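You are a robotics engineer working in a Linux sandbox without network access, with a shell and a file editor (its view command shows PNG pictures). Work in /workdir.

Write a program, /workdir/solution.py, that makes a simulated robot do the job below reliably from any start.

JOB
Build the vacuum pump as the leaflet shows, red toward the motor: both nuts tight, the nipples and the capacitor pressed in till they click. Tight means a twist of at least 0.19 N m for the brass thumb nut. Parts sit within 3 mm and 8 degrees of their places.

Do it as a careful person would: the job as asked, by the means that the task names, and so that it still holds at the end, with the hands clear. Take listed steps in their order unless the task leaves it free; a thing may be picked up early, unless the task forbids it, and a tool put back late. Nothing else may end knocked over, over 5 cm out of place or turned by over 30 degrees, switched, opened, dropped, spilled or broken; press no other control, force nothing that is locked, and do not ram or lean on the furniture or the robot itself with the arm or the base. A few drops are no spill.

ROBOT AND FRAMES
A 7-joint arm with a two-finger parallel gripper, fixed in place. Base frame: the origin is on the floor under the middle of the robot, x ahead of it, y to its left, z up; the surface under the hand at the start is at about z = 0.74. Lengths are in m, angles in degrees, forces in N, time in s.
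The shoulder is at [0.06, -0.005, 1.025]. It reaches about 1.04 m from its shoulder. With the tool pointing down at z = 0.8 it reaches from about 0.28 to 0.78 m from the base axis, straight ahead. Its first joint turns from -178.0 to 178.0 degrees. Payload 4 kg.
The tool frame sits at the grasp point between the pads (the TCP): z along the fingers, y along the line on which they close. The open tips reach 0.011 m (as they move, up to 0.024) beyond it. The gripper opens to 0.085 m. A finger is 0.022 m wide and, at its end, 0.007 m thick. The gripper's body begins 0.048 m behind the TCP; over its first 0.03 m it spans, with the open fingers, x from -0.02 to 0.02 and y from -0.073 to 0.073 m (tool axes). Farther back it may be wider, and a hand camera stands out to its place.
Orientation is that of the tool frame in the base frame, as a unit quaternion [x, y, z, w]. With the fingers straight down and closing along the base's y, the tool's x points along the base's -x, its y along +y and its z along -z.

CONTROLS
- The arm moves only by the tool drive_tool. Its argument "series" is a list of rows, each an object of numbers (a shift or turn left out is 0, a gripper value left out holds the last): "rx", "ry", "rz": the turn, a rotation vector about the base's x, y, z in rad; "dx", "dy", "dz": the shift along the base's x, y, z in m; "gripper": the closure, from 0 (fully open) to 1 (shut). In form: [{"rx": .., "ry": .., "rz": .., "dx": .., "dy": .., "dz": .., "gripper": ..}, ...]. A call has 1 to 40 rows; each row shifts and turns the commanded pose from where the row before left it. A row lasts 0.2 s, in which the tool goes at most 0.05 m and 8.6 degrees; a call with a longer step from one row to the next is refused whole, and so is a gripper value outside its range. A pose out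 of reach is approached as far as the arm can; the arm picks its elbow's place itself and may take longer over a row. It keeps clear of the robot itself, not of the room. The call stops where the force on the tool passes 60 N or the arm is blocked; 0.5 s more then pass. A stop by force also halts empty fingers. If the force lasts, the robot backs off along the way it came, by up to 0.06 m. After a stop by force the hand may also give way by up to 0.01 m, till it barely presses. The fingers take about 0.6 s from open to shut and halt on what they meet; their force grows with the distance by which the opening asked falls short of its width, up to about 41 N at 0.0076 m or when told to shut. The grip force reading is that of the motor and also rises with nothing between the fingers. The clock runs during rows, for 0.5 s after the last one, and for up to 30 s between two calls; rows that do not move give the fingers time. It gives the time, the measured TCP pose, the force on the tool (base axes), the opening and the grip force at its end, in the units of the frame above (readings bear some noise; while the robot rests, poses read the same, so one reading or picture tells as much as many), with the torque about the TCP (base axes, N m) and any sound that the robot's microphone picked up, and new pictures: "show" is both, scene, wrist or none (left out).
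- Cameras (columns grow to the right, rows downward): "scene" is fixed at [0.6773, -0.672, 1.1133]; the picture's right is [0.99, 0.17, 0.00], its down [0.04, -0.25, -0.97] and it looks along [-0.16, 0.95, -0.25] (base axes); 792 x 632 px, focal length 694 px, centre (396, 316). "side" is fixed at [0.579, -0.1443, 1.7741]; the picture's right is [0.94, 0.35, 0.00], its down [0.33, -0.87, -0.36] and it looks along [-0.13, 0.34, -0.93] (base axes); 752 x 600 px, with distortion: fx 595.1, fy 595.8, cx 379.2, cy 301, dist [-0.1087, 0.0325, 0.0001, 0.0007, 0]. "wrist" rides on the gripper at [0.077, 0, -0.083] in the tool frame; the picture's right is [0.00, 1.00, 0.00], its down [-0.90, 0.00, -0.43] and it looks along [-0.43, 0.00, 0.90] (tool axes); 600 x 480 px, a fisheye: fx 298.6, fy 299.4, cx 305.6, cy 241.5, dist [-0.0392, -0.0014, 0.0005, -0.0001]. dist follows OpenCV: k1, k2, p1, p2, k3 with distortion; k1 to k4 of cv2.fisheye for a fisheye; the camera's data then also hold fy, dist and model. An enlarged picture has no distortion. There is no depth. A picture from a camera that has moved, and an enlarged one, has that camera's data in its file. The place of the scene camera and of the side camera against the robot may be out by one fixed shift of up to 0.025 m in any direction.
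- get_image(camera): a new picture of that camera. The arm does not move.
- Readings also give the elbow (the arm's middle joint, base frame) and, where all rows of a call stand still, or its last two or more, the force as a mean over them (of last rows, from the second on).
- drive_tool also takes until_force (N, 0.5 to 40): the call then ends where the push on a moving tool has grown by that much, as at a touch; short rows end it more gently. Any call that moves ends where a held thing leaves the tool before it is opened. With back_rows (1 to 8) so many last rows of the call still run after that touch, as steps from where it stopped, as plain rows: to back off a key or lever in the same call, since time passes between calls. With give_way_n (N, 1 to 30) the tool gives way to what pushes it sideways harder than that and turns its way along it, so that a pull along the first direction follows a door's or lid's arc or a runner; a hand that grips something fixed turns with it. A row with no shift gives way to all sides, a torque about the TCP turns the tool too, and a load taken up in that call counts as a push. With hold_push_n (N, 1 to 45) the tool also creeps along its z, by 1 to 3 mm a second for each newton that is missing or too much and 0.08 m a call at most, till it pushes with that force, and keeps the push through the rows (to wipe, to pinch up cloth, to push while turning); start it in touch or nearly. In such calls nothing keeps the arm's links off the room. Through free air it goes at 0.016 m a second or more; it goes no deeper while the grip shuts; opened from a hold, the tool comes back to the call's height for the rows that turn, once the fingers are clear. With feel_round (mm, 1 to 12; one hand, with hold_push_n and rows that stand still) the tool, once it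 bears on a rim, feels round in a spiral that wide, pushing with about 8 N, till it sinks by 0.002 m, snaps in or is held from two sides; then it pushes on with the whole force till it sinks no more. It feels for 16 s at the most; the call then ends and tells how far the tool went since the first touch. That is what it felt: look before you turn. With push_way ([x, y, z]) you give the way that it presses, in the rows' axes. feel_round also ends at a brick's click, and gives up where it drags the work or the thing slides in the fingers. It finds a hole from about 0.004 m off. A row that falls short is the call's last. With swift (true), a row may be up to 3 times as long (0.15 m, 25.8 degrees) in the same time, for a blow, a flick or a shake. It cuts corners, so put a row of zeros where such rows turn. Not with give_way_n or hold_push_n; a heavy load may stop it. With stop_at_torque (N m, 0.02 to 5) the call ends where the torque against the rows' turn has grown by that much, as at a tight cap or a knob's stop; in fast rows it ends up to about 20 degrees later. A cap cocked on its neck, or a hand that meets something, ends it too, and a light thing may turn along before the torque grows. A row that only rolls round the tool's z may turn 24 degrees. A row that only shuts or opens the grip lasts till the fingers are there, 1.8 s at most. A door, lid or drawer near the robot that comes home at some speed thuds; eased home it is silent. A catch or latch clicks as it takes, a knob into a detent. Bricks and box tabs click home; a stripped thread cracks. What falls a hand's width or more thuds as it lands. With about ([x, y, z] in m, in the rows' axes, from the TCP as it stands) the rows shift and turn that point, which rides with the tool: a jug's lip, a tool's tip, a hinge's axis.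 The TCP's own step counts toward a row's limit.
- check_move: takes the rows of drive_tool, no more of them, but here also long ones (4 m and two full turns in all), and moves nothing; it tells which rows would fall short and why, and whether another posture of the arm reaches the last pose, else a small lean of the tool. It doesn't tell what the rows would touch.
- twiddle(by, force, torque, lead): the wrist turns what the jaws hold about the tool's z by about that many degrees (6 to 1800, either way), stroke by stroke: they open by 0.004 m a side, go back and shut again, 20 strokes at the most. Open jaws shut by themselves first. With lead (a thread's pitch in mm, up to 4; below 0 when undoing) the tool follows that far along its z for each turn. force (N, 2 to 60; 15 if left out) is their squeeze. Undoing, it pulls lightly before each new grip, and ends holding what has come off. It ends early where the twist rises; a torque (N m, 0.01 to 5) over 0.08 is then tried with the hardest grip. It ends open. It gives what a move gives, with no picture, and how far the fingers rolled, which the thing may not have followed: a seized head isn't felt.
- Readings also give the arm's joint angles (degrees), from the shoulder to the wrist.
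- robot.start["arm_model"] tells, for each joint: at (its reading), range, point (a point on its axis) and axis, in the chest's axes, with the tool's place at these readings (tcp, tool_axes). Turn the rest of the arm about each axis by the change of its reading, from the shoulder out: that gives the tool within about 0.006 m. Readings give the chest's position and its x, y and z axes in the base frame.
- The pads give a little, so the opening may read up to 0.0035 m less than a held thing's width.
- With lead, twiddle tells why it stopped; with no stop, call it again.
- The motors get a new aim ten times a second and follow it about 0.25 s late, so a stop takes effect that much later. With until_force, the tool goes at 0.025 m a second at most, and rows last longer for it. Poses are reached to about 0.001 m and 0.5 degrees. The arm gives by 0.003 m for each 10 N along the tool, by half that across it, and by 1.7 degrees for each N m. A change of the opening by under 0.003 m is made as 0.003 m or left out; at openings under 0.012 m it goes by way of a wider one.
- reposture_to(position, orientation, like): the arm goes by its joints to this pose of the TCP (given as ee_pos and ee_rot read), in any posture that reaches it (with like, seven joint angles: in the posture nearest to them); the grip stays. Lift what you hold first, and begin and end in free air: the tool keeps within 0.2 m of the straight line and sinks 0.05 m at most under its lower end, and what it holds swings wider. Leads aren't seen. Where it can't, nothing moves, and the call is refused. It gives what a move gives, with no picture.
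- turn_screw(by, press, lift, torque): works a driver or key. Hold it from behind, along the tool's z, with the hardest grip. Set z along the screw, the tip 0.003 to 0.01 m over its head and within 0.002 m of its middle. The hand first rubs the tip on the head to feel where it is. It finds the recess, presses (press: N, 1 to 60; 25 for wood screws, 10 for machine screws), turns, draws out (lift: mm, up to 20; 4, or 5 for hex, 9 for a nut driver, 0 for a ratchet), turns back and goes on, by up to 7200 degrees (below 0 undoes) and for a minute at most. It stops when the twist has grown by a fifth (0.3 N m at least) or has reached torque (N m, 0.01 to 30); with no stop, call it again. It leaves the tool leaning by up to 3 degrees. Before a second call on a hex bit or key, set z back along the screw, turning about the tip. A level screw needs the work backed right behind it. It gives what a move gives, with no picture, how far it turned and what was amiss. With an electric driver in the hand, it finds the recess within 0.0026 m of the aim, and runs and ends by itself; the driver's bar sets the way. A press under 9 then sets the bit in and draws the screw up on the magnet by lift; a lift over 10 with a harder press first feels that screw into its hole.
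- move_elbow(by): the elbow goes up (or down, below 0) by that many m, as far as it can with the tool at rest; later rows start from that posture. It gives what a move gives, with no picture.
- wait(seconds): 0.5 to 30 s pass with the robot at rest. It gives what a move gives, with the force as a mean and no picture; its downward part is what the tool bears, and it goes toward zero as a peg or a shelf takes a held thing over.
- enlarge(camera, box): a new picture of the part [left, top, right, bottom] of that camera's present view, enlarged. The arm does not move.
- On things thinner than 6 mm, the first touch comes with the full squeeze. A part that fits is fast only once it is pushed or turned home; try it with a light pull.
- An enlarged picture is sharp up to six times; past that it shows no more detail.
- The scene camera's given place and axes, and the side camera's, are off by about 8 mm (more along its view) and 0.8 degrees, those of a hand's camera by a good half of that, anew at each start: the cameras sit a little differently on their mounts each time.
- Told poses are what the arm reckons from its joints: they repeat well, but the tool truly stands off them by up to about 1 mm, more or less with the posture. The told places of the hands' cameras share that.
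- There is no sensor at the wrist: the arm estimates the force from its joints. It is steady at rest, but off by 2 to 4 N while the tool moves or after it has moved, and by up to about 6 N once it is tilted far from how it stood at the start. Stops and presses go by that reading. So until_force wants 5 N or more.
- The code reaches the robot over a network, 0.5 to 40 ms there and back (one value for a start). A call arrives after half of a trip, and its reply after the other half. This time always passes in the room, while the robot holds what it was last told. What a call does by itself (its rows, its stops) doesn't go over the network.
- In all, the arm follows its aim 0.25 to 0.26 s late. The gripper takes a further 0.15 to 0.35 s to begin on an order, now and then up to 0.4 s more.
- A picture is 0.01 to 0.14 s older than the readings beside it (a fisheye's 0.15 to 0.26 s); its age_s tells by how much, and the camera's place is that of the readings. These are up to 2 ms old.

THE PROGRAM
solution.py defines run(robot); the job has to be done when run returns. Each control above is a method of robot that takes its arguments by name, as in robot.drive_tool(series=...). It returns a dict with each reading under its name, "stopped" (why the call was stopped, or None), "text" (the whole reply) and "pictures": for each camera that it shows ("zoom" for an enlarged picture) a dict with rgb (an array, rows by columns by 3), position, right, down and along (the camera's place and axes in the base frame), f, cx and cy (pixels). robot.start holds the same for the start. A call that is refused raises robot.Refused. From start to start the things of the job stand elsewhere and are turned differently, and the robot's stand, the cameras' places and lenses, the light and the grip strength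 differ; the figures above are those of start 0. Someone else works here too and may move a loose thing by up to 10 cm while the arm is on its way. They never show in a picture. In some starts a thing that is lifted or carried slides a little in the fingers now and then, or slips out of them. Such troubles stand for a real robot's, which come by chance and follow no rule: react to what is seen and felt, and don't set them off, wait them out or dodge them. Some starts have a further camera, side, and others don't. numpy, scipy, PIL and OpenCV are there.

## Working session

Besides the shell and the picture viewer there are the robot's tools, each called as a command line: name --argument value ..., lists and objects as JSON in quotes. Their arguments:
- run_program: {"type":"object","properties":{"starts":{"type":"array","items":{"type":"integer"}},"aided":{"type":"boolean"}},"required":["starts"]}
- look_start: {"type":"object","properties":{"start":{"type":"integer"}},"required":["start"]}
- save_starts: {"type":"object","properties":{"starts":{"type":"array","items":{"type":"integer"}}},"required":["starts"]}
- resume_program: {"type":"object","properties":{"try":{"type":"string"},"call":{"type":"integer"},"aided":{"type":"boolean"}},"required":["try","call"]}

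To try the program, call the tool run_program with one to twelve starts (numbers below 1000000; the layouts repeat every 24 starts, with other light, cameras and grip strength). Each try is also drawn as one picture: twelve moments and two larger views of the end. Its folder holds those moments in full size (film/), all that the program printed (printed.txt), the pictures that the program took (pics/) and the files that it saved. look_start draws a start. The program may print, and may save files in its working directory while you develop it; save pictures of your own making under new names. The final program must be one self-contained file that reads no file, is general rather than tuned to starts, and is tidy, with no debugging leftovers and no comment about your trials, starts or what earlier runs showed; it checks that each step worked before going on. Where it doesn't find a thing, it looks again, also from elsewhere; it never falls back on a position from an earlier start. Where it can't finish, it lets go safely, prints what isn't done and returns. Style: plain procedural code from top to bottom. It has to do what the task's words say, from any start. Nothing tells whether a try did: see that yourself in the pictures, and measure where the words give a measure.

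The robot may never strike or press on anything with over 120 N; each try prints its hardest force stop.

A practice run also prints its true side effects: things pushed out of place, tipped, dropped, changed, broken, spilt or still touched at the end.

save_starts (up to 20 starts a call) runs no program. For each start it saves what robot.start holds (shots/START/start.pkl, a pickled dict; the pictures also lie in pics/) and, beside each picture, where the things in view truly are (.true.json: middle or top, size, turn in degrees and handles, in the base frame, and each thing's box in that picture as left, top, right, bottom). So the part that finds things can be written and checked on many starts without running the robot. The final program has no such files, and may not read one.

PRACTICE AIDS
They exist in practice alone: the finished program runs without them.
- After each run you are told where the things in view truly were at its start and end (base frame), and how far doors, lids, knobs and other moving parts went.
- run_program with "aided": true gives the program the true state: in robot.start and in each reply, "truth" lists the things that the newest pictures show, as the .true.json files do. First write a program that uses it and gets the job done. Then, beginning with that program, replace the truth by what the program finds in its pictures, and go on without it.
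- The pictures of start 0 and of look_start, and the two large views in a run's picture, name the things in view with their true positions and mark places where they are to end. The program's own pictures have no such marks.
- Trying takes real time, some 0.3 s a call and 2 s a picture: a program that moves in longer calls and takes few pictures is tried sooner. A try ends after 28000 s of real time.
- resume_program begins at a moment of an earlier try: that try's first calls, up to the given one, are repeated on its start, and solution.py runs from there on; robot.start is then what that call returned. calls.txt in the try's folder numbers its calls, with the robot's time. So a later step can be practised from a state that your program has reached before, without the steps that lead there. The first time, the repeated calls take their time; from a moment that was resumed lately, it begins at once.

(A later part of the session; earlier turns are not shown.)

```bash
cd /workdir && cat src/c_fit.py src/d_arm.py src/e_travel.py
```

```text
# ---------------------------------------------------------------- what a model looks like

def core_distance(shape, points):
    local = np.abs(points[..., :2] - shape["at"]) - shape["core"]
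    return np.hypot(np.maximum(local[..., 0], 0), np.maximum(local[..., 1], 0))


def inside(shapes, points, margin=0.0):
    """Which points lie in the material, by more than the margin."""
    result = np.zeros(points.shape[:-1], bool)
    for shape in shapes:
        local = points if shape["frame"] is None else apply(inverse(shape["frame"]), points)
        radii, heights = shape["profile"][:, 0], shape["profile"][:, 1]
        gap = -margin if shape["cut"] else margin
        near = (local[..., 2] > heights[0] + gap) & (local[..., 2] < heights[-1] - gap)
        near &= result if shape["cut"] else ~result
        some = local[near]
        hit = core_distance(shape, some) < np.interp(some[:, 2], heights, radii) - gap
        result[near] = hit != shape["cut"]
    return result


def ring(shape, radius, height, step):
    """Points and tangents round a shape at one height."""
    a, b = shape["core"]
    count = max(3, int(np.pi / 2 * radius / step))
    points, normals = [], []
    for quarter, (sx, sy) in enumerate([(1, 1), (-1, 1), (-1, -1), (1, -1)]):
        angles = (quarter + (np.arange(count) + 0.5) / count) * np.pi / 2
        out = np.c_[np.cos(angles), np.sin(angles)]
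        side = np.round([-np.sin(quarter * np.pi / 2), np.cos(quarter * np.pi / 2)])
        length = 2 * (b if quarter % 2 else a)
        along = (np.arange(int(length / step)) + 0.5) * length / max(int(length / step), 1)
        corner = np.array([sx * a, sy * b])
        points += [corner + radius * out, corner + radius * side + np.outer(along, [-side[1], side[0]])]
        normals += [out, np.tile(side, (len(along), 1))]
    points, normals = np.vstack(points) + shape["at"], np.vstack(normals)
    flat = np.zeros(len(points))
    return np.c_[points, flat + height], np.c_[-normals[:, 1], normals[:, 0], flat]


def flanks(shape, eye, step):
    """The lines along which a shape's wall turns away from the eye."""
    lines = []
    for index, ((r0, z0, _), (r1, z1, _)) in enumerate(zip(shape["profile"], shape["profile"][1:])):
        if shape["cut"] or z1 - z0 < 3:
            continue
        share = (np.arange(int((z1 - z0) / step) + 1) + 0.5) / (int((z1 - z0) / step) + 1)
        for signs in [(1, 1), (-1, 1), (-1, -1), (1, -1)] if shape["core"].any() else [(0, 0)]:
            centre = shape["at"] + shape["core"] * signs
            away = eye[:2] - centre
            cosine = (r0 + (r1 - r0) * (eye[2] - z0) / (z1 - z0)) / max(np.linalg.norm(away), 1e-6)
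            for side in (-1, 1) if abs(cosine) < 1 else ():
                phi = np.arctan2(away[1], away[0]) + side * np.arccos(cosine)
                out = np.array([np.cos(phi), np.sin(phi)])
                if (out * signs >= 0).all():
                    low, high = np.r_[centre + r0 * out, z0], np.r_[centre + r1 * out, z1]
                    lines.append((low + np.outer(share, high - low),
                                  np.tile(unit(high - low), (len(share), 1)), 50 + index))
    return lines


def outline(model, eye):
    """The model's edges that an eye in the model's frame sees: points, tangents, edge numbers."""
    points, tangents, numbers = [], [], []
    for count, shape in enumerate(model["shapes"]):
        frame = np.eye(4) if shape["frame"] is None else shape["frame"]
        if "rings" not in shape:
            shape["rings"] = [ring(shape, r, z, min(model["step"], 0.3 * (r + shape["core"][1]))) + (index,)
                              for index, (r, z, drawn) in enumerate(shape["profile"]) if drawn]
        for line, along, index in shape["rings"] + flanks(shape, apply(inverse(frame), eye), model["step"]):
            points.append(apply(frame, line))
            tangents.append(along @ frame[:3, :3].T)
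            numbers.append(np.full(len(line), 100 * count + index))
    points, tangents, numbers = np.vstack(points), np.vstack(tangents), np.concatenate(numbers)
    steps = np.geomspace(0.3, 2 * model["radius"], 22)
    rays = points[:, None] + unit(eye - points)[:, None] * steps[:, None]
    seen = ~inside(model["shapes"], rays, 0.04).any(axis=1)
    return points[seen], tangents[seen], numbers[seen]


def project(view, points):
    local = apply(inverse(view["camera"]), points)
    return local[..., :2] / np.maximum(local[..., 2:], 1.0) * view["f"] + view["centre"]


def sample(image, pixels):
    """The image's values at rows of pixel places."""
    pixels = np.asarray(pixels, np.float32)
    return cv2.remap(image, pixels[..., 0], pixels[..., 1], cv2.INTER_LINEAR, borderMode=cv2.BORDER_REPLICATE)


def in_sight(view, points, others=()):
    """Which points lie in the picture, hidden neither by the hand nor by other (model, pose) pairs."""
    pixels = project(view, points)
    seen = ((pixels > 4) & (pixels < np.array(view["rgb"].shape[1::-1]) - 5)).all(axis=1)
    to_tool = inverse(view["tool"])
    eye, local = apply(to_tool, view["camera"][:3, 3]), apply(to_tool, points)
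    for frame, half in finger_boxes(view["gap"]):
        start = apply(frame, eye)
        way = apply(frame, local) - start + 1e-9
        first, second = (-half - 0.5 - start) / way, (half + 0.5 - start) / way
        enter, leave = np.minimum(first, second).max(axis=1), np.maximum(first, second).min(axis=1)
        seen &= ~((enter < leave) & (enter < 1) & (leave > 0))
    for model, pose in others:
        local = apply(inverse(pose), points)
        way = unit(apply(inverse(pose), view["camera"][:3, 3]) - local)
        rays = local[:, None] + way[:, None] * np.r_[0.3:10:0.8, 10:140:3][:, None]
        seen &= ~inside(model["shapes"], rays, -0.2).any(axis=1)
    return seen


def edges_in_view(view, model, pose, others=()):
    points, tangents, numbers = outline(model, apply(inverse(pose), view["camera"][:3, 3]))
    seen = in_sight(view, apply(pose, points), others)
    return points[seen], tangents[seen], numbers[seen]


def edge_pixels(view, pose, points, tangents):
    """Where model edges lie in the picture, and their normals there."""
    pixels = project(view, apply(pose, points))
    along = unit(project(view, apply(pose, points + 0.05 * tangents)) - pixels)
    return pixels, np.c_[along[:, 1], -along[:, 0]]


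def mm_per_pixel(view, point):
    return apply(inverse(view["camera"]), point)[2] / view["f"]


# ---------------------------------------------------------------- fitting models to pictures

def find_steps(view, pixels, normals, reach):
    """The three clearest colour steps along each normal: their offsets in pixels and their worth (0..1)."""
    offsets = np.arange(-int(reach) - 2, int(reach) + 3)
    line = pixels[:, None] + normals[:, None] * offsets[:, None]
    along = np.c_[-normals[:, 1], normals[:, 0]][:, None]
    left, middle, right = (sample(view["tone"], line + side * along) for side in (-2, 0, 2))
    profile = (left + middle + right) / 3
    across = np.linalg.norm(profile[:, 2:] - profile[:, :-2], axis=2) / 2
    lengthwise = np.linalg.norm(right - left, axis=2)[:, 2:-2] / 4
    before, peak, after = across[:, :-2], across[:, 1:-1], across[:, 2:]
    is_peak = (peak > before) & (peak >= after) & (lengthwise < 0.4 * peak + view["grain"])
    worth = is_peak * peak ** 3 / (peak ** 3 + (2.5 * view["grain"] + 0.3) ** 3)
    worth *= (peak / (peak.max(axis=1, keepdims=True) + 1e-6)) ** 0.3
    place = offsets[2:-2] + np.clip((after - before) / (2 * (2 * peak - before - after) + 1e-6), -0.5, 0.5)
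    best = np.argsort(-worth, axis=1)[:, :3]
    return np.take_along_axis(place, best, 1), np.take_along_axis(worth, best, 1)


def nearest_steps(places, worth, moved, spread):
    """For each edge point: how far off its most fitting step is, and how much that step counts."""
    off = places - moved[:, None]
    weight = worth / (1 + (off / spread) ** 2) ** 2
    pick = (np.arange(len(off)), weight.argmax(axis=1))
    return off[pick], weight[pick]


def pixel_rates(view, world, normals, frame):
    """How edge points move along their normals, in pixels, with a small twist in the given frame."""
    local = apply(inverse(view["camera"]), world)
    rate = np.c_[normals, -(normals * local[:, :2]).sum(axis=1) / local[:, 2]] * view["f"] / local[:, 2:]
    rate = rate @ view["camera"][:3, :3].T @ frame[:3, :3]
    return np.c_[rate, np.cross(apply(inverse(frame), world), rate)]


def solve_steps(rates, places, worth, reach, stiffness, drift):
    """The small change that lays the edges on the steps, held by a spring toward the first guess."""
    change = np.zeros(rates.shape[1])
    for share in (1.0, 0.7, 0.5, 0.4, 0.3, 0.25):
        spread = np.maximum(share * reach, 1.2)
        moved = rates @ change
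        off, weight = nearest_steps(places, worth, moved, spread[:, None])
        weighted = rates.T * weight / spread ** 2
        change = np.linalg.solve(weighted @ rates + np.diag(stiffness), weighted @ (off + moved) - stiffness * drift)
    return change


def fit(views, model, pose, slack, reaches=(2.0, 1.0, 0.5), others=(), axes=np.eye(3)):
    """Refines a pose. slack: how far it may be off along (mm) and about (degrees) the given axes."""
    stiffness = 1 / np.r_[slack[:3], np.radians(slack[3:])] ** 2
    drift = np.zeros(6)
    for reach in reaches:
        frame = pose_of(apply(pose, model["middle"]), axes)
        found = []
        for view in views:
            points, tangents, _ = edges_in_view(view, model, pose, others)
            if len(points) > 5:
                pixels, normals = edge_pixels(view, pose, points, tangents)
                span = np.clip(reach / mm_per_pixel(view, frame[:3, 3]), 3, 60)
                found.append((pixel_rates(view, apply(pose, points), normals, frame),
                              *find_steps(view, pixels, normals, span), np.full(len(points), span)))
        if found:
            change = solve_steps(*map(np.concatenate, zip(*found)), stiffness, drift)
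            drift += change
            pose = frame @ twist(change) @ inverse(frame) @ pose
    return pose


def edge_support(views, model, pose, others=()):
    """The share of the model's visible edges that the pictures show."""
    hits = [np.zeros(5)]
    for view in views:
        points, tangents, _ = edges_in_view(view, model, pose, others)
        if len(points) > 5:
            near = max(1.3, model["play"] / mm_per_pixel(view, pose[:3, 3]))
            places, worth = find_steps(view, *edge_pixels(view, pose, points, tangents), min(near, 20) + 3)
            hits.append((worth * (np.abs(places) < near)).max(axis=1))
    return np.concatenate(hits).mean()


def make_view(picture, tool, gap, mount):
    """A picture with its camera. mount is the correction of the camera's told place, in the tool frame."""
    told = pose_of(1000 * np.array(picture["position"]), np.c_[picture["right"], picture["down"], picture["along"]])
    rgb = np.asarray(picture["rgb"]).astype(np.float32)
    tone = 100 * np.log(cv2.GaussianBlur(rgb, (0, 0), 0.9) + 60)
    grain = np.median(np.linalg.norm(tone[::3, 2:] - tone[::3, :-2], axis=2)) / 2
    return {"rgb": rgb, "tone": tone, "grain": grain, "f": picture["f"], "told": told, "tool": tool, "gap": gap,
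            "centre": np.array([picture["cx"], picture["cy"]]) - 0.5, "camera": tool @ mount @ inverse(tool) @ told}


def remount(views, mount):
    for view in views:
        view["camera"] = view["tool"] @ mount @ inverse(view["tool"]) @ view["told"]


def edge_maps(view, shrink):
    """For each of eight directions, a reduced picture of how near a clear edge of that direction is."""
    if shrink not in view.setdefault("maps", {}):
        tone = cv2.resize(view["tone"], None, fx=1 / shrink, fy=1 / shrink, interpolation=cv2.INTER_AREA)
        gx, gy = cv2.Scharr(tone, -1, 1, 0) / 32, cv2.Scharr(tone, -1, 0, 1) / 32
        xx, yy, xy = (gx * gx).sum(axis=2), (gy * gy).sum(axis=2), (gx * gy).sum(axis=2)
        size, way = np.sqrt(xx + yy), np.arctan2(2 * xy, xx - yy) / 2
        grid = np.dstack(np.meshgrid(np.arange(size.shape[1]), np.arange(size.shape[0])))
        step = np.dstack([np.cos(way), np.sin(way)])
        crest = (size >= sample(size, grid + step)) & (size >= sample(size, grid - step))
        sharp = np.maximum(size - np.minimum(sample(size, grid + 3 * step), sample(size, grid - 3 * step)), 0)
        worth = crest * sharp ** 2 / (sharp ** 2 + (1.5 * view["grain"] + 1.0) ** 2)
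        maps = []
        for k in range(8):
            near = (worth * np.cos(way - k * np.pi / 8) ** 6).astype(np.float32)
            wide = cv2.dilate(near, cv2.getStructuringElement(cv2.MORPH_CROSS, (3, 3)))
            wider = cv2.dilate(wide, np.ones((3, 3), np.uint8))
            maps.append(0.25 * near + 0.45 * wide + 0.3 * wider)
        view["maps"][shrink] = maps
    return view["maps"][shrink]


def on_level(view, pixels, height):
    """Where the rays through these pixels meet a level plane."""
    flat = (np.asarray(pixels, float) - view["centre"]) / view["f"]
    rays = np.concatenate([flat, np.ones_like(flat[..., :1])], axis=-1) @ view["camera"][:3, :3].T
    return view["camera"][:3, 3] + rays * (height - view["camera"][2, 3]) / np.minimum(rays[..., 2:], -1e-3)


def match(maps, pixels, normals, size):
    """How well an outline lies on the edge maps when it is shifted right and down by each number of cells."""
    score = np.zeros(size, np.float32)
    directions = np.round(np.arctan2(normals[:, 1], normals[:, 0]) * 8 / np.pi).astype(int) % 8
    for (u, v), k in zip(np.round(pixels).astype(int).tolist(), directions):
        part = maps[k][max(v, 0):max(v + size[0], 0), max(u, 0):max(u + size[1], 0)]
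        score[max(-v, 0):max(-v, 0) + part.shape[0], max(-u, 0):max(-u, 0) + part.shape[1]] += part
    return score / len(pixels)


def peaks(score, count, apart):
    """The highest places of a score picture, as (score, column and row)."""
    found = []
    for _ in range(count):
        v, u = np.unravel_index(score.argmax(), score.shape)
        found.append((float(score[v, u]), np.array([u, v])))
        cv2.circle(score, (int(u), int(v)), int(apart), 0, -1)
    return found


def slide(view, model, pose, within, cell, count=1, others=()):
    """Slides the model's outline over the picture; gives the best (score, pose) on the same level."""
    middle = apply(pose, model["middle"])
    scale = mm_per_pixel(view, middle)
    points, tangents, _ = edges_in_view(view, model, pose, others)
    if scale <= 0 or len(points) < 12:
        return []
    shrink = int(np.clip(round(cell / scale), 1, 6))
    every = max(1, len(points) // 120)
    pixels, normals = edge_pixels(view, pose, points[::every], tangents[::every])
    reach = min(int(within / scale), len(view["rgb"])) // shrink + 1
    score = match(edge_maps(view, shrink), (pixels + 0.5) / shrink - 0.5 - reach, normals, (2 * reach + 1,) * 2)
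    return [(value, pose_of(on_level(view, project(view, middle) + (place - reach) * shrink, middle[2]) - middle) @ pose)
            for value, place in peaks(score, count, 8 / scale / shrink)]


def colour_map(view, colour):
    """Where the picture has the named colour."""
    if "colours" not in view:
        red, green, blue = np.log(cv2.GaussianBlur(view["rgb"], (0, 0), 1.2) + 5).transpose(2, 0, 1)
        maps = {"red": (red - green > 0.25) & (green - blue < 0.75 * (red - green)), "blue": blue - red > 0.22,
                "green": (green - red > 0.17) & (green - blue > 0.15), "yellow": (green - blue > 0.45) & (red > green - 0.1)}
        maps["grey"] = ~np.any(list(maps.values()), axis=0)
        dark = green < np.percentile(green[::8, ::8], 70) - 0.4
        view["colours"] = dict(maps, black=maps["grey"] & dark, white=maps["grey"] & ~dark)
    return view["colours"][colour]


def colour_share(view, points, colour):
    """The share of the patch spanned by the points that has the named colour."""
    patch = np.zeros(view["rgb"].shape[:2], np.uint8)
    points = points[in_sight(view, points)]
    if len(points) < 6:
        return 0.0
    cv2.fillConvexPoly(patch, cv2.convexHull(np.round(project(view, points)).astype(np.int32)), 1)
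    return colour_map(view, colour)[patch > 0].mean()


# ---------------------------------------------------------------- the arm

def forward(job, joints):
    """The tool's pose at these joint angles, and how it changes with each of them."""
    model, chain = job["arm"], job["chest"]
    points, axes = [], []
    for point, axis, change in zip(model["point"], model["axis"], np.radians(joints - model["at"])):
        points.append(apply(chain, point))
        axes.append(chain[:3, :3] @ axis)
        spin = cv2.Rodrigues(axis * change)[0]
        chain = chain @ pose_of(point - spin @ point, spin)
    tool = chain @ model["tool"]
    return tool, np.r_[np.cross(axes, tool[:3, 3] - points).T, 300 * np.array(axes).T]


def posture(job, tool, least_bend=18):
    """Joint angles, with the elbow up and the wrist bent down, that reach this pose with room to spare; or None."""
    way = tool[:3, 3] - WRIST * tool[:3, 2] - job["shoulder"]
    span = np.linalg.norm(way)
    if not 255 < span < 729:
        return None
    bend = np.degrees(np.arccos((span ** 2 - UPPER_ARM ** 2 - FOREARM ** 2) / (2 * UPPER_ARM * FOREARM)))
    lift = angle(way, UP) - np.degrees(np.arcsin(FOREARM * np.sin(np.radians(bend)) / span))
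    hand = inverse(turn("z", heading(way)) @ turn("y", lift + bend)) @ tool
    if angle(hand[:3, 2], UP) < least_bend or hand[0, 2] < -0.1:
        return None
    first, second, third = Rotation.from_matrix(hand[:3, :3]).as_euler("ZYZ", degrees=True)
    joints = np.array([heading(way), lift, 0, bend, -first, second, wrap(180 - third)])
    free = [0, 1, 3, 4, 5, 6]
    for _ in range(6):
        now, rates = forward(job, joints)
        error = np.r_[tool[:3, 3] - now[:3, 3], 300 * rotation_between(now, tool)]
        if np.linalg.norm(error) < 0.5:
            low, high = job["arm"]["range"].T
            return joints if ((joints > low + 5) & (joints < high - 5)).all() else None
        joints[free] += np.degrees(np.linalg.lstsq(rates[:, free], error, rcond=None)[0])
    return None


def call(job, control, **arguments):
    """Calls one of the robot's controls and keeps its readings."""
    try:
        reply = getattr(job["robot"], control)(**arguments)
    except job["robot"].Refused as refusal:
        raise Setback(f"the robot refused a move: {refusal}") from refusal
    keep_readings(job, reply)
    return reply


def keep_readings(job, reply):
    job["tool"] = pose_of(1000 * np.array(reply["ee_pos"]), Rotation.from_quat(reply["ee_rot"]).as_matrix())
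    job["gap"] = 1000 * reply["finger_gap"]
    job["force"] = np.array(reply["ft_force"])
    job["joints"] = np.array(reply["joint angles"])
    job["clicked"] |= any(sound in str(reply.get("heard")) for sound in ("snap", "click"))


def rows_between(start, end, step):
    way, spin = end[:3, 3] - start[:3, 3], rotation_between(start, end)
    count = int(np.ceil(max(np.linalg.norm(way) / step, np.linalg.norm(spin) / 0.14) - 1e-6))
    return [dict(zip(("dx", "dy", "dz", "rx", "ry", "rz"), (np.r_[way / 1000, spin] / count).tolist())) for _ in range(count)]


def move(job, *path, step=40.0, **options):
    """Drives the tool in straight lines through the poses; step is the longest shift of a row."""
    rows = [row for start, end in zip((job["aim"],) + path, path) for row in rows_between(start, end, step)] or [{}]
    for first in range(0, len(rows), 40):
        reply = call(job, "drive_tool", series=rows[first:first + 40], **options)
        if reply["stopped"]:
            break
    job["aim"], job["still"] = job["tool"] if reply["stopped"] else path[-1], False
    check_held(job)
    return reply


def feel_to(job, goal, force=7, step=3.0):
    """Goes slowly to a pose, or until it meets something. Gives how far it stays short."""
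    way = unit(goal[:3, 3] - job["aim"][:3, 3])
    stopped = move(job, goal, step=step, until_force=force)["stopped"]
    short = (goal[:3, 3] - job["tool"][:3, 3]) @ way
    if stopped:
        job["aim"] = pose_of(-short * way) @ goal
    return short


def open_to(job, gap):
    return call(job, "drive_tool", series=[{"gripper": float(np.clip(1 - gap / 85, 0, 1))}])


def check_held(job):
    if job["held"] is not None and job["gap"] < job["held"]["least gap"]:
        job["held"] = None
        raise Setback("it slipped out of the fingers")


def look(job, point, half):
    """An enlarged picture of the hand camera that shows half mm all round a point."""
    if not job["still"]:
        call(job, "wait", seconds=0.5)
        job["still"] = True
        check_held(job)
    lens = job["lens"]
    local = apply(inverse(job["tool"] @ job["mount"] @ job["camera"]), point)
    corners = local + half * np.array([[1, 0, 0], [-1, 0, 0], [0, 1, 0], [0, -1, 0]])
    pixels = fisheye_pixels(lens, corners)
    size = np.array(lens["rgb"].shape[1::-1])
    side = np.clip(np.ptp(pixels, axis=0).max() / 2, 50, size[1] / 2)
    middle = np.clip((pixels.min(axis=0) + pixels.max(axis=0)) / 2, side, size - side)
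    reply = job["robot"].enlarge(camera="wrist", box=[int(v) for v in np.r_[middle - side, middle + side]])
    return make_view(reply["pictures"]["zoom"], job["tool"], job["gap"], job["mount"])


def fisheye_pixels(lens, local):
    theta = np.arctan2(np.linalg.norm(local[:, :2], axis=1), local[:, 2])
    bent = theta * (1 + sum(k * theta ** (2 * n + 2) for n, k in enumerate(lens["dist"][:4])))
    return unit(local[:, :2]) * bent[:, None] * [lens["f"], lens["fy"]] + [lens["cx"], lens["cy"]]


def start_job(robot):
    """All that the program knows, in one dict."""
    start, lens = robot.start, robot.start["pictures"]["wrist"]
    told = start["arm_model"]
    arm = {"point": 1000 * np.array(told["point"]), "axis": unit(told["axis"]), "at": np.array(told["at"]),
           "range": np.array(told["range"]), "tool": pose_of(1000 * np.array(told["tcp"]), np.array(told["tool_axes"]).T)}
    chest = pose_of(1000 * np.array(start["chest position"]), np.array(start["chest axes"]).T)
    job = {"robot": robot, "arm": arm, "chest": chest, "shoulder": apply(chest, arm["point"][1]), "lens": lens,
           "mount": np.eye(4), "still": True, "clicked": False, "fixed": [], "loose": [], "built": [], "held": None,
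           "surveys": 0, "false finds": [], "failed grips": []}
    keep_readings(job, start)
    job["aim"] = job["tool"]
    job["camera"] = inverse(job["tool"]) @ make_view(lens, job["tool"], job["gap"], job["mount"])["told"]
    return job


# ---------------------------------------------------------------- keeping clear of things

def distance_to(model, pose, points):
    """The least distance of the points from the model, holes not counted; at most 50."""
    points = apply(inverse(pose), points)
    points = points[np.linalg.norm(points - model["middle"], axis=1) < model["radius"] + 60]
    least = 50.0
    for shape in model["shapes"]:
        if len(points) and not shape["cut"]:
            local = points if shape["frame"] is None else apply(inverse(shape["frame"]), points)
            radii, heights = shape["profile"][:, :1], shape["profile"][:, 1:2]
            out = core_distance(shape, local) - np.maximum(radii[1:], radii[:-1])
            over = np.maximum(heights[:-1] - local[:, 2], local[:, 2] - heights[1:])
            gaps = np.where((out > 0) & (over > 0), np.hypot(out, over), np.maximum(out, over))
            least = min(least, gaps.min())
    return least


def obstacles(job, without=None):
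    """Every known thing as a (model, pose) pair."""
    parts = [part for part in job["loose"] + job["built"] if part is not without]
    return job["fixed"] + [(part["model"], part["pose"]) for part in parts]


def clearance(things, tool, points):
    world = apply(tool, points)
    low, high = world.min(axis=0), world.max(axis=0)
    return min([distance_to(model, pose, world) for model, pose in things
                if np.linalg.norm(pose[:3, 3] - np.clip(pose[:3, 3], low, high)) < 2 * model["radius"] + 25] + [50.0])


def raised(pose, height):
    return shift(z=height) @ pose


def carried_points(job):
    """The hand's points, with those of the part that it holds."""
    part = job["held"]
    points = hand_points(job["gap"])
    return points if part is None else np.vstack([points, apply(part["in_hand"], model_points(part["model"]))])


def reposture(job, tool):
    call(job, "reposture_to", position=(tool[:3, 3] / 1000).tolist(), like=posture(job, tool).tolist(),
         orientation=Rotation.from_matrix(tool[:3, :3]).as_quat().tolist())
    job["aim"], job["still"] = tool, False


def route(job, goal):
    """Poses that swing the arm by its joints to the goal, lifted over whatever is in the way."""
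    start, things, points = job["aim"], obstacles(job), carried_points(job)
    first, last = posture(job, start), posture(job, goal)
    if last is None:
        raise Setback("a place is out of reach")
    first = job["joints"] if first is None else first
    count = int(max(np.abs(last - first).max() / 7, np.linalg.norm(goal[:3, 3] - start[:3, 3]) / 28)) + 2
    path = [start] + [forward(job, joints)[0] for joints in np.linspace(first, last, count)[1:-1]] + [goal]
    heights = np.linspace(start[2, 3], goal[2, 3], count)
    for index, tool in enumerate(path):
        while clearance(things, raised(tool, heights[index] - tool[2, 3]), points) < 14:
            heights[index] += 12
    heights = np.minimum(np.maximum.accumulate(heights), np.maximum.accumulate(heights[::-1])[::-1])
    heights = np.max([heights, np.r_[heights[1:], 0] - 12, np.r_[0, heights[:-1]] - 12], axis=0)
    return [raised(tool, height - tool[2, 3]) for tool, height in zip(path, heights)] + [goal]


def travel(job, goal):
    """Takes the hand to a pose in free air. If the arm has wound itself up, it starts afresh from high above."""
    for _ in range(3):
        stopped = move(job, *route(job, goal), step=45)["stopped"]
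        if abs(job["joints"][2]) > 30:
            call(job, "move_elbow", by=0.2)
        if stopped or job["joints"][5] < 0:
            log("   UNWIND", job["joints"], posture(job, goal))  # dev
            move(job, raised(job["aim"], 60), until_force=15)
            move(job, *route(job, ready_pose(job)), step=45)
            reposture(job, ready_pose(job))
        elif arrived(job, goal):
            return
        else:
            log("   OFF", six(inverse(goal) @ job["tool"]), job["joints"])  # dev
            job["aim"] = job["tool"]
    raise Setback("the arm did not get there")


def arrived(job, goal):
    return np.linalg.norm(goal[:3, 3] - job["tool"][:3, 3]) < 3 and np.linalg.norm(rotation_between(job["tool"], goal)) < 0.04


def ready_pose(job):
    """A pose high over the bench, in the direction in which the arm stands."""
    outward = heading(job["tool"][:3, 3] - job["shoulder"])
    return shift(*job["shoulder"][:2], TABLE + 370) @ turn("z", outward) @ shift(470) @ hand_down(0, 25)
```

```bash
cd /workdir && cat src/f_find.py src/g_search.py
```

```text
# ---------------------------------------------------------------- finding the pump

def pump_in_view(view):
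    """The pump's pose in a wide picture from above, with its score."""
    flat, body = make_model([BASE_PLATE], 10, 110, 4), MODELS["body"]
    under = on_level(view, np.array(view["rgb"].shape[1::-1]) * (0.5, 0.3), TABLE + 10)
    guesses = [found for yaw in range(0, 180, 5) for found in
               slide(view, flat, pose_of(under) @ turn("z", yaw), 900, 3, count=3)]
    about_middle = shift(*BASE_PLATE["at"]) @ turn("z", 180) @ shift(*-BASE_PLATE["at"])
    guesses = [found for _, pose in best_of(guesses, 40) for way in (pose, pose @ about_middle)
               for found in slide(view, body, way, 15, 2)]
    poses = [fit([view], body, pose, (10, 10, 5, 0.1, 0.1, 5), (6, 4, 3)) for _, pose in best_of(guesses, 4)]
    return best_of([(edge_support([view], body, pose), pose) for pose in poses] + [(0.0, None)], 1)[0]


def best_of(scored, count):
    return sorted(scored, key=lambda entry: -entry[0])[:count]


def view_from(job, point, yaw, pitch, place):
    """Brings the hand camera to where a point has this place in its frame, as near to that yaw and pitch as it can."""
    things, points = obstacles(job), carried_points(job)
    changes = product((0, -25, 25, -50, 50), (0, 10, -10, 20, -20, 30, -30), (1, 1.2, 1.4))
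    for spin, tip, farther in sorted(changes, key=lambda change: np.abs(change) @ (1, 2, 150)):
        hand = hand_down(yaw + spin, pitch + tip)
        tool = pose_of(point - apply(hand @ job["mount"] @ job["camera"], np.multiply(place, farther))) @ hand
        if posture(job, tool, 32) is not None and clearance(things, tool, points) > 25:
            travel(job, tool)
            return True
    return False


def set_pump(job, pump):
    job["pump"] = pose_of(pump[:3, 3]) @ turn("z", heading(pump[:3, 0]))
    job["fixed"][:2] = [(MODELS["body"], job["pump"]), (BENCH, job["pump"])]


def find_pump(job):
    """Looks down from high up, and farther to both sides, until the pump shows."""
    about_shoulder = pose_of(job["shoulder"])
    ready = inverse(about_shoulder) @ ready_pose(job)
    for swing in (0, 25, -25, 50, -50, 85, -85):
        reposture(job, about_shoulder @ turn("z", swing) @ ready)
        score, pump = pump_in_view(look(job, apply(job["tool"] @ job["camera"], (0, 0, 480)), 600))
        if score > 0.45:
            return set_pump(job, pump)
    raise Setback("the pump's body is nowhere to be seen")


def find_leaflet(job):
    """Finds the leaflet behind the board, so that the hand keeps clear of it. Gives the picture that showed it."""
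    middle = apply(job["pump"], (-35, 200, 100))
    for place in [(0, -100, 480), (120, -60, 520), (-120, -60, 440)]:
        if view_from(job, middle, heading(job["pump"][:3, 1]), 40, place):
            view = look(job, middle, 420)
            guesses = [found for x in range(-200, 140, 40) for yaw in range(-6, 7, 2) for found in
                       slide(view, LEAFLET, job["pump"] @ shift(x, 175, -5) @ turn("z", yaw), 30, 6)]
            pose = fit([view], LEAFLET, best_of(guesses, 1)[0][1], (10, 10, 5, 0.3, 0.3, 2), (12, 8, 5, 3))
            if edge_support([view], LEAFLET, pose) > 0.45:
                job["fixed"].append((LEAFLET, pose))
                return view
    raise Setback("the leaflet is nowhere to be seen")


CALIBRATION_VIEWS = [(150, -5, (40, 0, 260)), (90, -5, (-40, 0, 280)), (90, 20, (130, -60, 290)),
                     (20, 15, (0, -50, 215)), (0, 25, (170, -120, 330)), (-20, 25, (-170, -20, 300)),
                     (-90, 20, (-130, -60, 290)), (-90, -5, (40, 0, 280)), (-150, 0, (-30, 0, 225))]


def calibrate(job):
    """Looks at the pump from several sides, to learn its pose and how the camera truly sits on the hand."""
    body = MODELS["body"]
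    middle = apply(job["pump"], (-25, 8, 45))
    views = [look(job, middle, 100) for yaw, pitch, place in CALIBRATION_VIEWS
             if view_from(job, middle, heading(middle - job["shoulder"]) + yaw, pitch, place)]
    corners = np.array([(x, y, z) for x in (-100, 50) for y in (-40, 70) for z in (10, 80)])

    def mismatch(x, seen):
        remount(views, twist(x[:6]) @ job["mount"])
        wanted = apply(job["pump"] @ twist(np.r_[x[6:9], 0, 0, x[9]]), corners)
        return np.r_[np.ravel([project(view, wanted) - pixels for view, pixels in seen]), x[:3] / 3, x[3:6] * 100]

    for _ in range(2):
        poses = [(view, fit([view], body, pose, (10, 10, 10, 0.5, 0.5, 3), (4, 3, 2, 1, 0.7)))
                 for view in views for _, pose in slide(view, body, job["pump"], 25, 1.2)]
        seen = [(view, project(view, apply(pose, corners))) for view, pose in poses if edge_support([view], body, pose) > 0.6]
        if len(seen) < 5:
            raise Setback("the pump's body does not show clearly")
        x = least_squares(mismatch, np.zeros(10), loss="soft_l1", f_scale=3, x_scale="jac", args=(seen,)).x
        job["mount"] = twist(x[:6]) @ job["mount"]
        set_pump(job, job["pump"] @ twist(np.r_[x[6:9], 0, 0, x[9]]))
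        remount(views, job["mount"])


def find_bench(job):
    """Finds the things that stay where they are."""
    find_pump(job)
    view = find_leaflet(job)
    in_camera = inverse(view["camera"]) @ job["fixed"][2][1]
    calibrate(job)
    remount([view], job["mount"])
    pose = view["camera"] @ in_camera
    pose = shift(*pose[:2, 3], job["pump"][2, 3] - 5) @ turn("z", heading(pose[:3, 0]))
    job["fixed"][2] = LEAFLET, fit([view], LEAFLET, pose, (5, 5, 0.2, 0.1, 0.1, 1), (5, 3, 3))


# ---------------------------------------------------------------- finding the loose parts

def model_of(name):
    return MODELS[PARTS[name][0]]


def middle_of(part):
    return apply(part["pose"], part["model"]["middle"])


def ground(job, point):
    """The height of the pump's base plate, the board or the table under a point."""
    local = apply(inverse(job["pump"]), point)
    return job["pump"][2, 3] + max([-10] + [shape["profile"][-1, 1] for shape in (BASE_PLATE, BOARD)
                                           if core_distance(shape, local) < 1.5])


def resting(model, place, yaw, tilt):
    """The pose of a part that rests at this tilt with its middle over a place."""
    pose = turn("z", yaw) @ turn("y", tilt) @ shift(*-model["middle"])
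    return pose_of(place) @ raised(pose, -apply(pose, model_points(model))[:, 2].min())


def turned(model, pose, spin):
    """The pose after a turn about the part's middle, in the part's axes."""
    return pose @ shift(*model["middle"]) @ spin @ shift(*-model["middle"])


def plan_view(job, view):
    """The picture as seen straight down from the same place, at 0.6 mm to the pixel on the board."""
    eye, height, size = view["camera"][:3, 3], job["pump"][2, 3] + 8, len(view["rgb"])
    camera = pose_of(eye) @ turn("z", heading(view["camera"][:3, 0])) @ turn("x", 180)
    corners = apply(inverse(camera), on_level(view, size * np.array([(0, 0), (1, 0), (0, 1), (1, 1)]), height))[:, :2]
    middle = apply(inverse(camera), on_level(view, (size / 2, size / 2), height))[:2]
    corners = np.clip(corners, middle - 200, middle + 200) / 0.6
    plan = {"camera": camera, "f": (eye[2] - height) / 0.6, "centre": -corners.min(axis=0), "grain": view["grain"]}
    plan["places"] = on_level(plan, np.dstack(np.meshgrid(*map(np.arange, 6 * np.ceil(np.ptp(corners, axis=0) / 6)))), height)
    pixels = project(view, plan["places"])
    plan["rgb"], plan["tone"] = sample(view["rgb"], pixels), sample(view["tone"], pixels)
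    behind = apply(inverse(job["fixed"][2][1]), plan["places"])
    plan["open"] = (((pixels > 0) & (pixels < size)).all(axis=2) & ~((behind[..., 1] > 0) & (np.abs(behind[..., 0]) < 210))
                    & (core_distance(TABLE_TOP, apply(inverse(job["pump"]), plan["places"])) < 5))
    return plan


def likely_places(plan, model, colour, tilt):
    """Where the part's outline from above lies best on the plan, as (score, place, yaw)."""
    shrink = 2 if model["round"] else 3
    maps, side = edge_maps(plan, shrink), int(model["radius"] / 0.6)
    gate = (plan["open"] & (cv2.blur(colour_map(plan, colour).astype(np.float32), (side, side)) > 0.15))[::shrink, ::shrink]
    if not gate.any():
        return []
    left, top, width, height = cv2.boundingRect(gate.astype(np.uint8))
    pose = resting(model, (0, 0, 0), 0, tilt)
    points, tangents, _ = outline(model, apply(inverse(pose), (0, 0, 400)))
    every = max(1, len(points) // 80)
    points, normals = apply(pose, points[::every]), np.cross(tangents[::every] @ pose[:3, :3].T, UP)
    yaws = range(0, 180, 5) if not model["round"] else range(0, 360, 10) if tilt % 180 else [0]
    spins = [(inverse(plan["camera"]) @ turn("z", yaw))[:2, :3].T for yaw in yaws]
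    scores = np.array([match(maps, points @ spin / 0.6 / shrink + (left, top), normals @ spin, (height, width)) for spin in spins])
    best = peaks(scores.max(axis=0) * gate[top:top + height, left:left + width], 4, model["radius"] / 0.6 / shrink)
    return [(score, plan["places"][(v + top) * shrink, (u + left) * shrink], yaws[scores[:, v, u].argmax()])
            for score, (u, v) in best if score > 0.2]


def views_of(views, model, pose):
    """The pictures that show a fair share of a part."""
    points = apply(pose, model_points(model)[::5])
    return [view for view in views if in_sight(view, points).mean() > 0.45]


def triangulate(views, model, pose, within):
    """Lays the outline on each picture, and moves the part to where the lines of sight meet. Gives (score, pose)."""
    middle = apply(pose, model["middle"])
    pull, total, scores = 0.002 * np.eye(3), np.zeros(3), []
    for view in views:
        for score, found in slide(view, model, pose, within, max(0.5, model["radius"] / 40)):
            point = apply(found, model["middle"])
            ray = unit(point - view["camera"][:3, 3])
            across = score * (np.eye(3) - np.outer(ray, ray))
            pull, total = pull + across, total + across @ (point - middle)
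            scores.append(score)
    return np.mean(scores or [0]), pose_of(np.linalg.solve(pull, total)) @ pose


def pin_down(job, views, name, pose, within):
    """Fits a part that lies near a pose. Gives the part with a score from 0 to 1."""
    model, tilts = model_of(name), PARTS[name][2]
    views = views_of(views, model, pose)
    if not model["round"]:
        spins = [turn("x", roll) @ turn("y", pitch) for roll, pitch in [(0, 0), (-13, 0), (13, 0), (0, -9), (0, 9)]]
    elif abs(pose[2, 2]) > 0.8:
        spins = [np.eye(4)] + [turn("z", way) @ turn("x", 22) for way in range(0, 360, 90)]
    else:
        spins = [twist(np.r_[0, 0, 0, pose[2, :3] * np.radians(yaw)]) for yaw in (0, -8, 8, 180, 172, 188)]
    reaches = (2, 1.2, 0.8, 0.5) if model["round"] else (4, 3, 2, 1.2, 0.7)
    guesses = best_of([triangulate(views, model, turned(model, pose, spin), within) for spin in spins], 2)
    poses = [fit(views, model, guess, (3, 3, 3, 8, 8, 8), reaches) for _, guess in guesses]
    support, pose = best_of([(edge_support(views, model, pose), pose) for pose in poses], 1)[0]
    tilt = min(tilts, key=lambda rest: abs(rest - angle(pose[:3, 2], UP)))
    middle = apply(pose, model["middle"])
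    flat = resting(model, (*middle[:2], ground(job, middle)), heading(pose[:3, 2 if tilt % 180 else 0]), tilt)
    flat = fit(views, model, flat, (3, 3, 0.05, 0.01, 0.01, 8), reaches)
    support, pose = best_of([(support, pose), (edge_support(views, model, flat) + 0.06, flat)], 1)[0]
    if name == "head" and views and port_colours(views, pose) < 0:
        pose = pose @ turn("z", 180)
    if model is MODELS["valve"] and dot_on_top(views, pose) < 0:
        pose = turned(model, pose, turn("x", 180))
    return make_part(name, pose, support, views)


def make_part(name, pose, support, views):
    """A part as the pictures show it; its score counts its edges and its colour."""
    model = model_of(name)
    share = max([0] + [colour_share(view, apply(pose, model_points(model)), PARTS[name][1]) for view in views])
    part = {"name": name, "model": model, "pose": pose, "score": support * min(1, share / 0.4)}
    part["views"] = views  # dev
    return part


def dot_on_top(views, pose):
    """Above 0 if the valve's dark dot is on the end that the pose has on top."""
    votes = 0
    for view, (height, sign) in product(views, [(15, 1), (0, -1)]):
        dot = apply(pose, ring(solid([(2, height)]), 2, height, 1)[0])
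        if angle(sign * pose[:3, 2], view["camera"][:3, 3] - dot[0]) < 72:
            votes += sign * (colour_share(view, dot, "grey") - 0.2)
    return votes


def port_colours(views, pose):
    """Near 1 if the head's red port is on its -x side, near -1 if it is on the other."""
    ports = [apply(pose, ring(solid([(9, 21)], (x, 0)), 9, 21, 3)[0]) for x in (-PORT, PORT)]
    return np.mean([sign * (colour_share(view, port, "red") - colour_share(view, port, "blue"))
                    for view in views for sign, port in zip((1, -1), ports)])


def taken(job, point):
    """Whether a known part or the pump itself stands at this point."""
    column = point + np.outer([-6, 0, 6], UP)
    return (distance_to(MODELS["body"], job["pump"], column + 22 * UP) < 2
            or any(distance_to(part["model"], part["pose"], column) < 2 for part in job["loose"]))


def missing(job):
    """The names of the parts whose places are not known, the largest first."""
    names = [name for name, _ in STEPS]
    for part in job["loose"] + job["built"]:
        names.remove(part["name"])
    return sorted(names, key=lambda name: -model_of(name)["radius"])


def trust(job, name, point):
    """Less than 1 where a closer look has shown that the part is not."""
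    return 0.6 ** sum(name == other and np.linalg.norm(point[:2] - place[:2]) < 12 for other, place in job["false finds"])


def search(job, views, least=0.45):
    """Looks for the missing parts in the pictures, first as they usually rest, and notes those that it finds."""
    plans = [plan_view(job, view) for view in views]
    for rests in (slice(0, 1), slice(1, None)):
        for name in missing(job):
            model, (_, colour, tilts) = model_of(name), PARTS[name]
            guesses = [(score * trust(job, name, place), place, yaw, tilt) for tilt in tilts[rests] for plan in plans
                       for score, place, yaw in likely_places(plan, model, colour, tilt)]
            tried, found = [], []
            for _, place, yaw, tilt in best_of(guesses, 60):
                if len(tried) == 4 or any(score > 0.85 for score, _ in found):
                    break
                if not (model["round"] and taken(job, place)) and all(np.linalg.norm(place - other) > 12 for other in tried):
                    tried.append(place)
                    part = pin_down(job, views, name, resting(model, (*place[:2], ground(job, place)), yaw, tilt), 12)
                    if not (model["round"] and taken(job, middle_of(part))):
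                        found.append((part["score"] * trust(job, name, middle_of(part)), part))
            job["loose"] += [part for score, part in best_of(found, 1) if score > least]


def survey(job):
    """Looks over the whole table, each time from other places."""
    views, back = [], heading(job["pump"][:3, 1])
    aside, spin, least = [(0, 0, 0.45), (60, 30, 0.38), (-60, -30, 0.3)][job["surveys"] % 3]
    stations = np.linspace(-430, 360, 6) + aside
    for x in stations if apply(inverse(job["pump"]), job["tool"][:3, 3])[0] < -35 else stations[::-1]:
        point = apply(job["pump"], (x, -120, 0))
        if view_from(job, point, back + spin + 0.3 * wrap(heading(point - job["shoulder"]) - back), 25, (0, 0, 400)):
            views += [look(job, apply(job["pump"], (x, y, 0)), 165) for y in (-110, 105)]
    job["loose"], job["surveys"] = [], job["surveys"] + 1
    search(job, views, least)
    log(" SURVEY", missing(job), [round(part["score"], 2) for part in job["loose"]])  # dev


def look_twice(job, point, half, distance):
    """Pictures of a point from its left and from its right."""
    yaw = heading(point - job["shoulder"])
    return [look(job, point, half) for side in (-1, 1) if view_from(job, point, yaw, 25, np.array([side / 3, -0.2, 1]) * distance)]


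def look_closely(job, part):
    """The part as two close pictures show it, in whichever way it rests."""
    name, model, middle = part["name"], part["model"], middle_of(part)
    views = look_twice(job, middle, model["radius"] + 20, 210)
    found = [pin_down(job, views, name, part["pose"], 10)]
    if found[0]["score"] < 0.75:
        plans = [plan_view(job, view) for view in views]
        for tilt in PARTS[name][2]:
            for _, place, yaw in best_of([guess for plan in plans for guess in likely_places(plan, model, PARTS[name][1], tilt)], 1):
                found.append(pin_down(job, views, name, resting(model, (*place[:2], ground(job, place)), yaw, tilt), 10))
    log("   close", name, [(round(f["score"], 2), round(angle(f["pose"][:3, 2], UP))) for f in found])  # dev
    note("found", name, views, max(found, key=lambda entry: entry["score"])["pose"])  # dev
    return max(found, key=lambda entry: entry["score"])


def forget(job, part):
    job["loose"] = [other for other in job["loose"] if other is not part]


def look_round(job, point):
    """Looks for the missing parts round a point."""
    search(job, look_twice(job, np.r_[point[:2], job["pump"][2, 3]], 150, 340))
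    log(" ROUND", missing(job))  # dev


def confirm(job, part, least):
    """Measures how a known part lies now. If it has gone, looks round for it and gives None."""
    seen = look_closely(job, part)
    forget(job, part)
    if seen["score"] > least:
        job["loose"].append(seen)
        return seen
    if seen["score"] < 0.45:
        job["false finds"].append((part["name"], middle_of(part)))
    look_round(job, middle_of(part))
    return None


def nearest(parts, point):
    return sorted(parts, key=lambda part: np.linalg.norm(middle_of(part) - point))


def locate(job, name):
    """Finds a loose part of this name."""
    for least in (0.65, 0.58, 0.5, 0.45, 0.45):
        if not any(part["name"] == name for part in job["loose"]):
            survey(job)
        known = nearest([part for part in job["loose"] if part["name"] == name], job["tool"][:3, 3])
        if not known:
            break
        part = confirm(job, known[0], least)
        if part is not None:
            return part
    raise Setback("it is nowhere to be seen")
```

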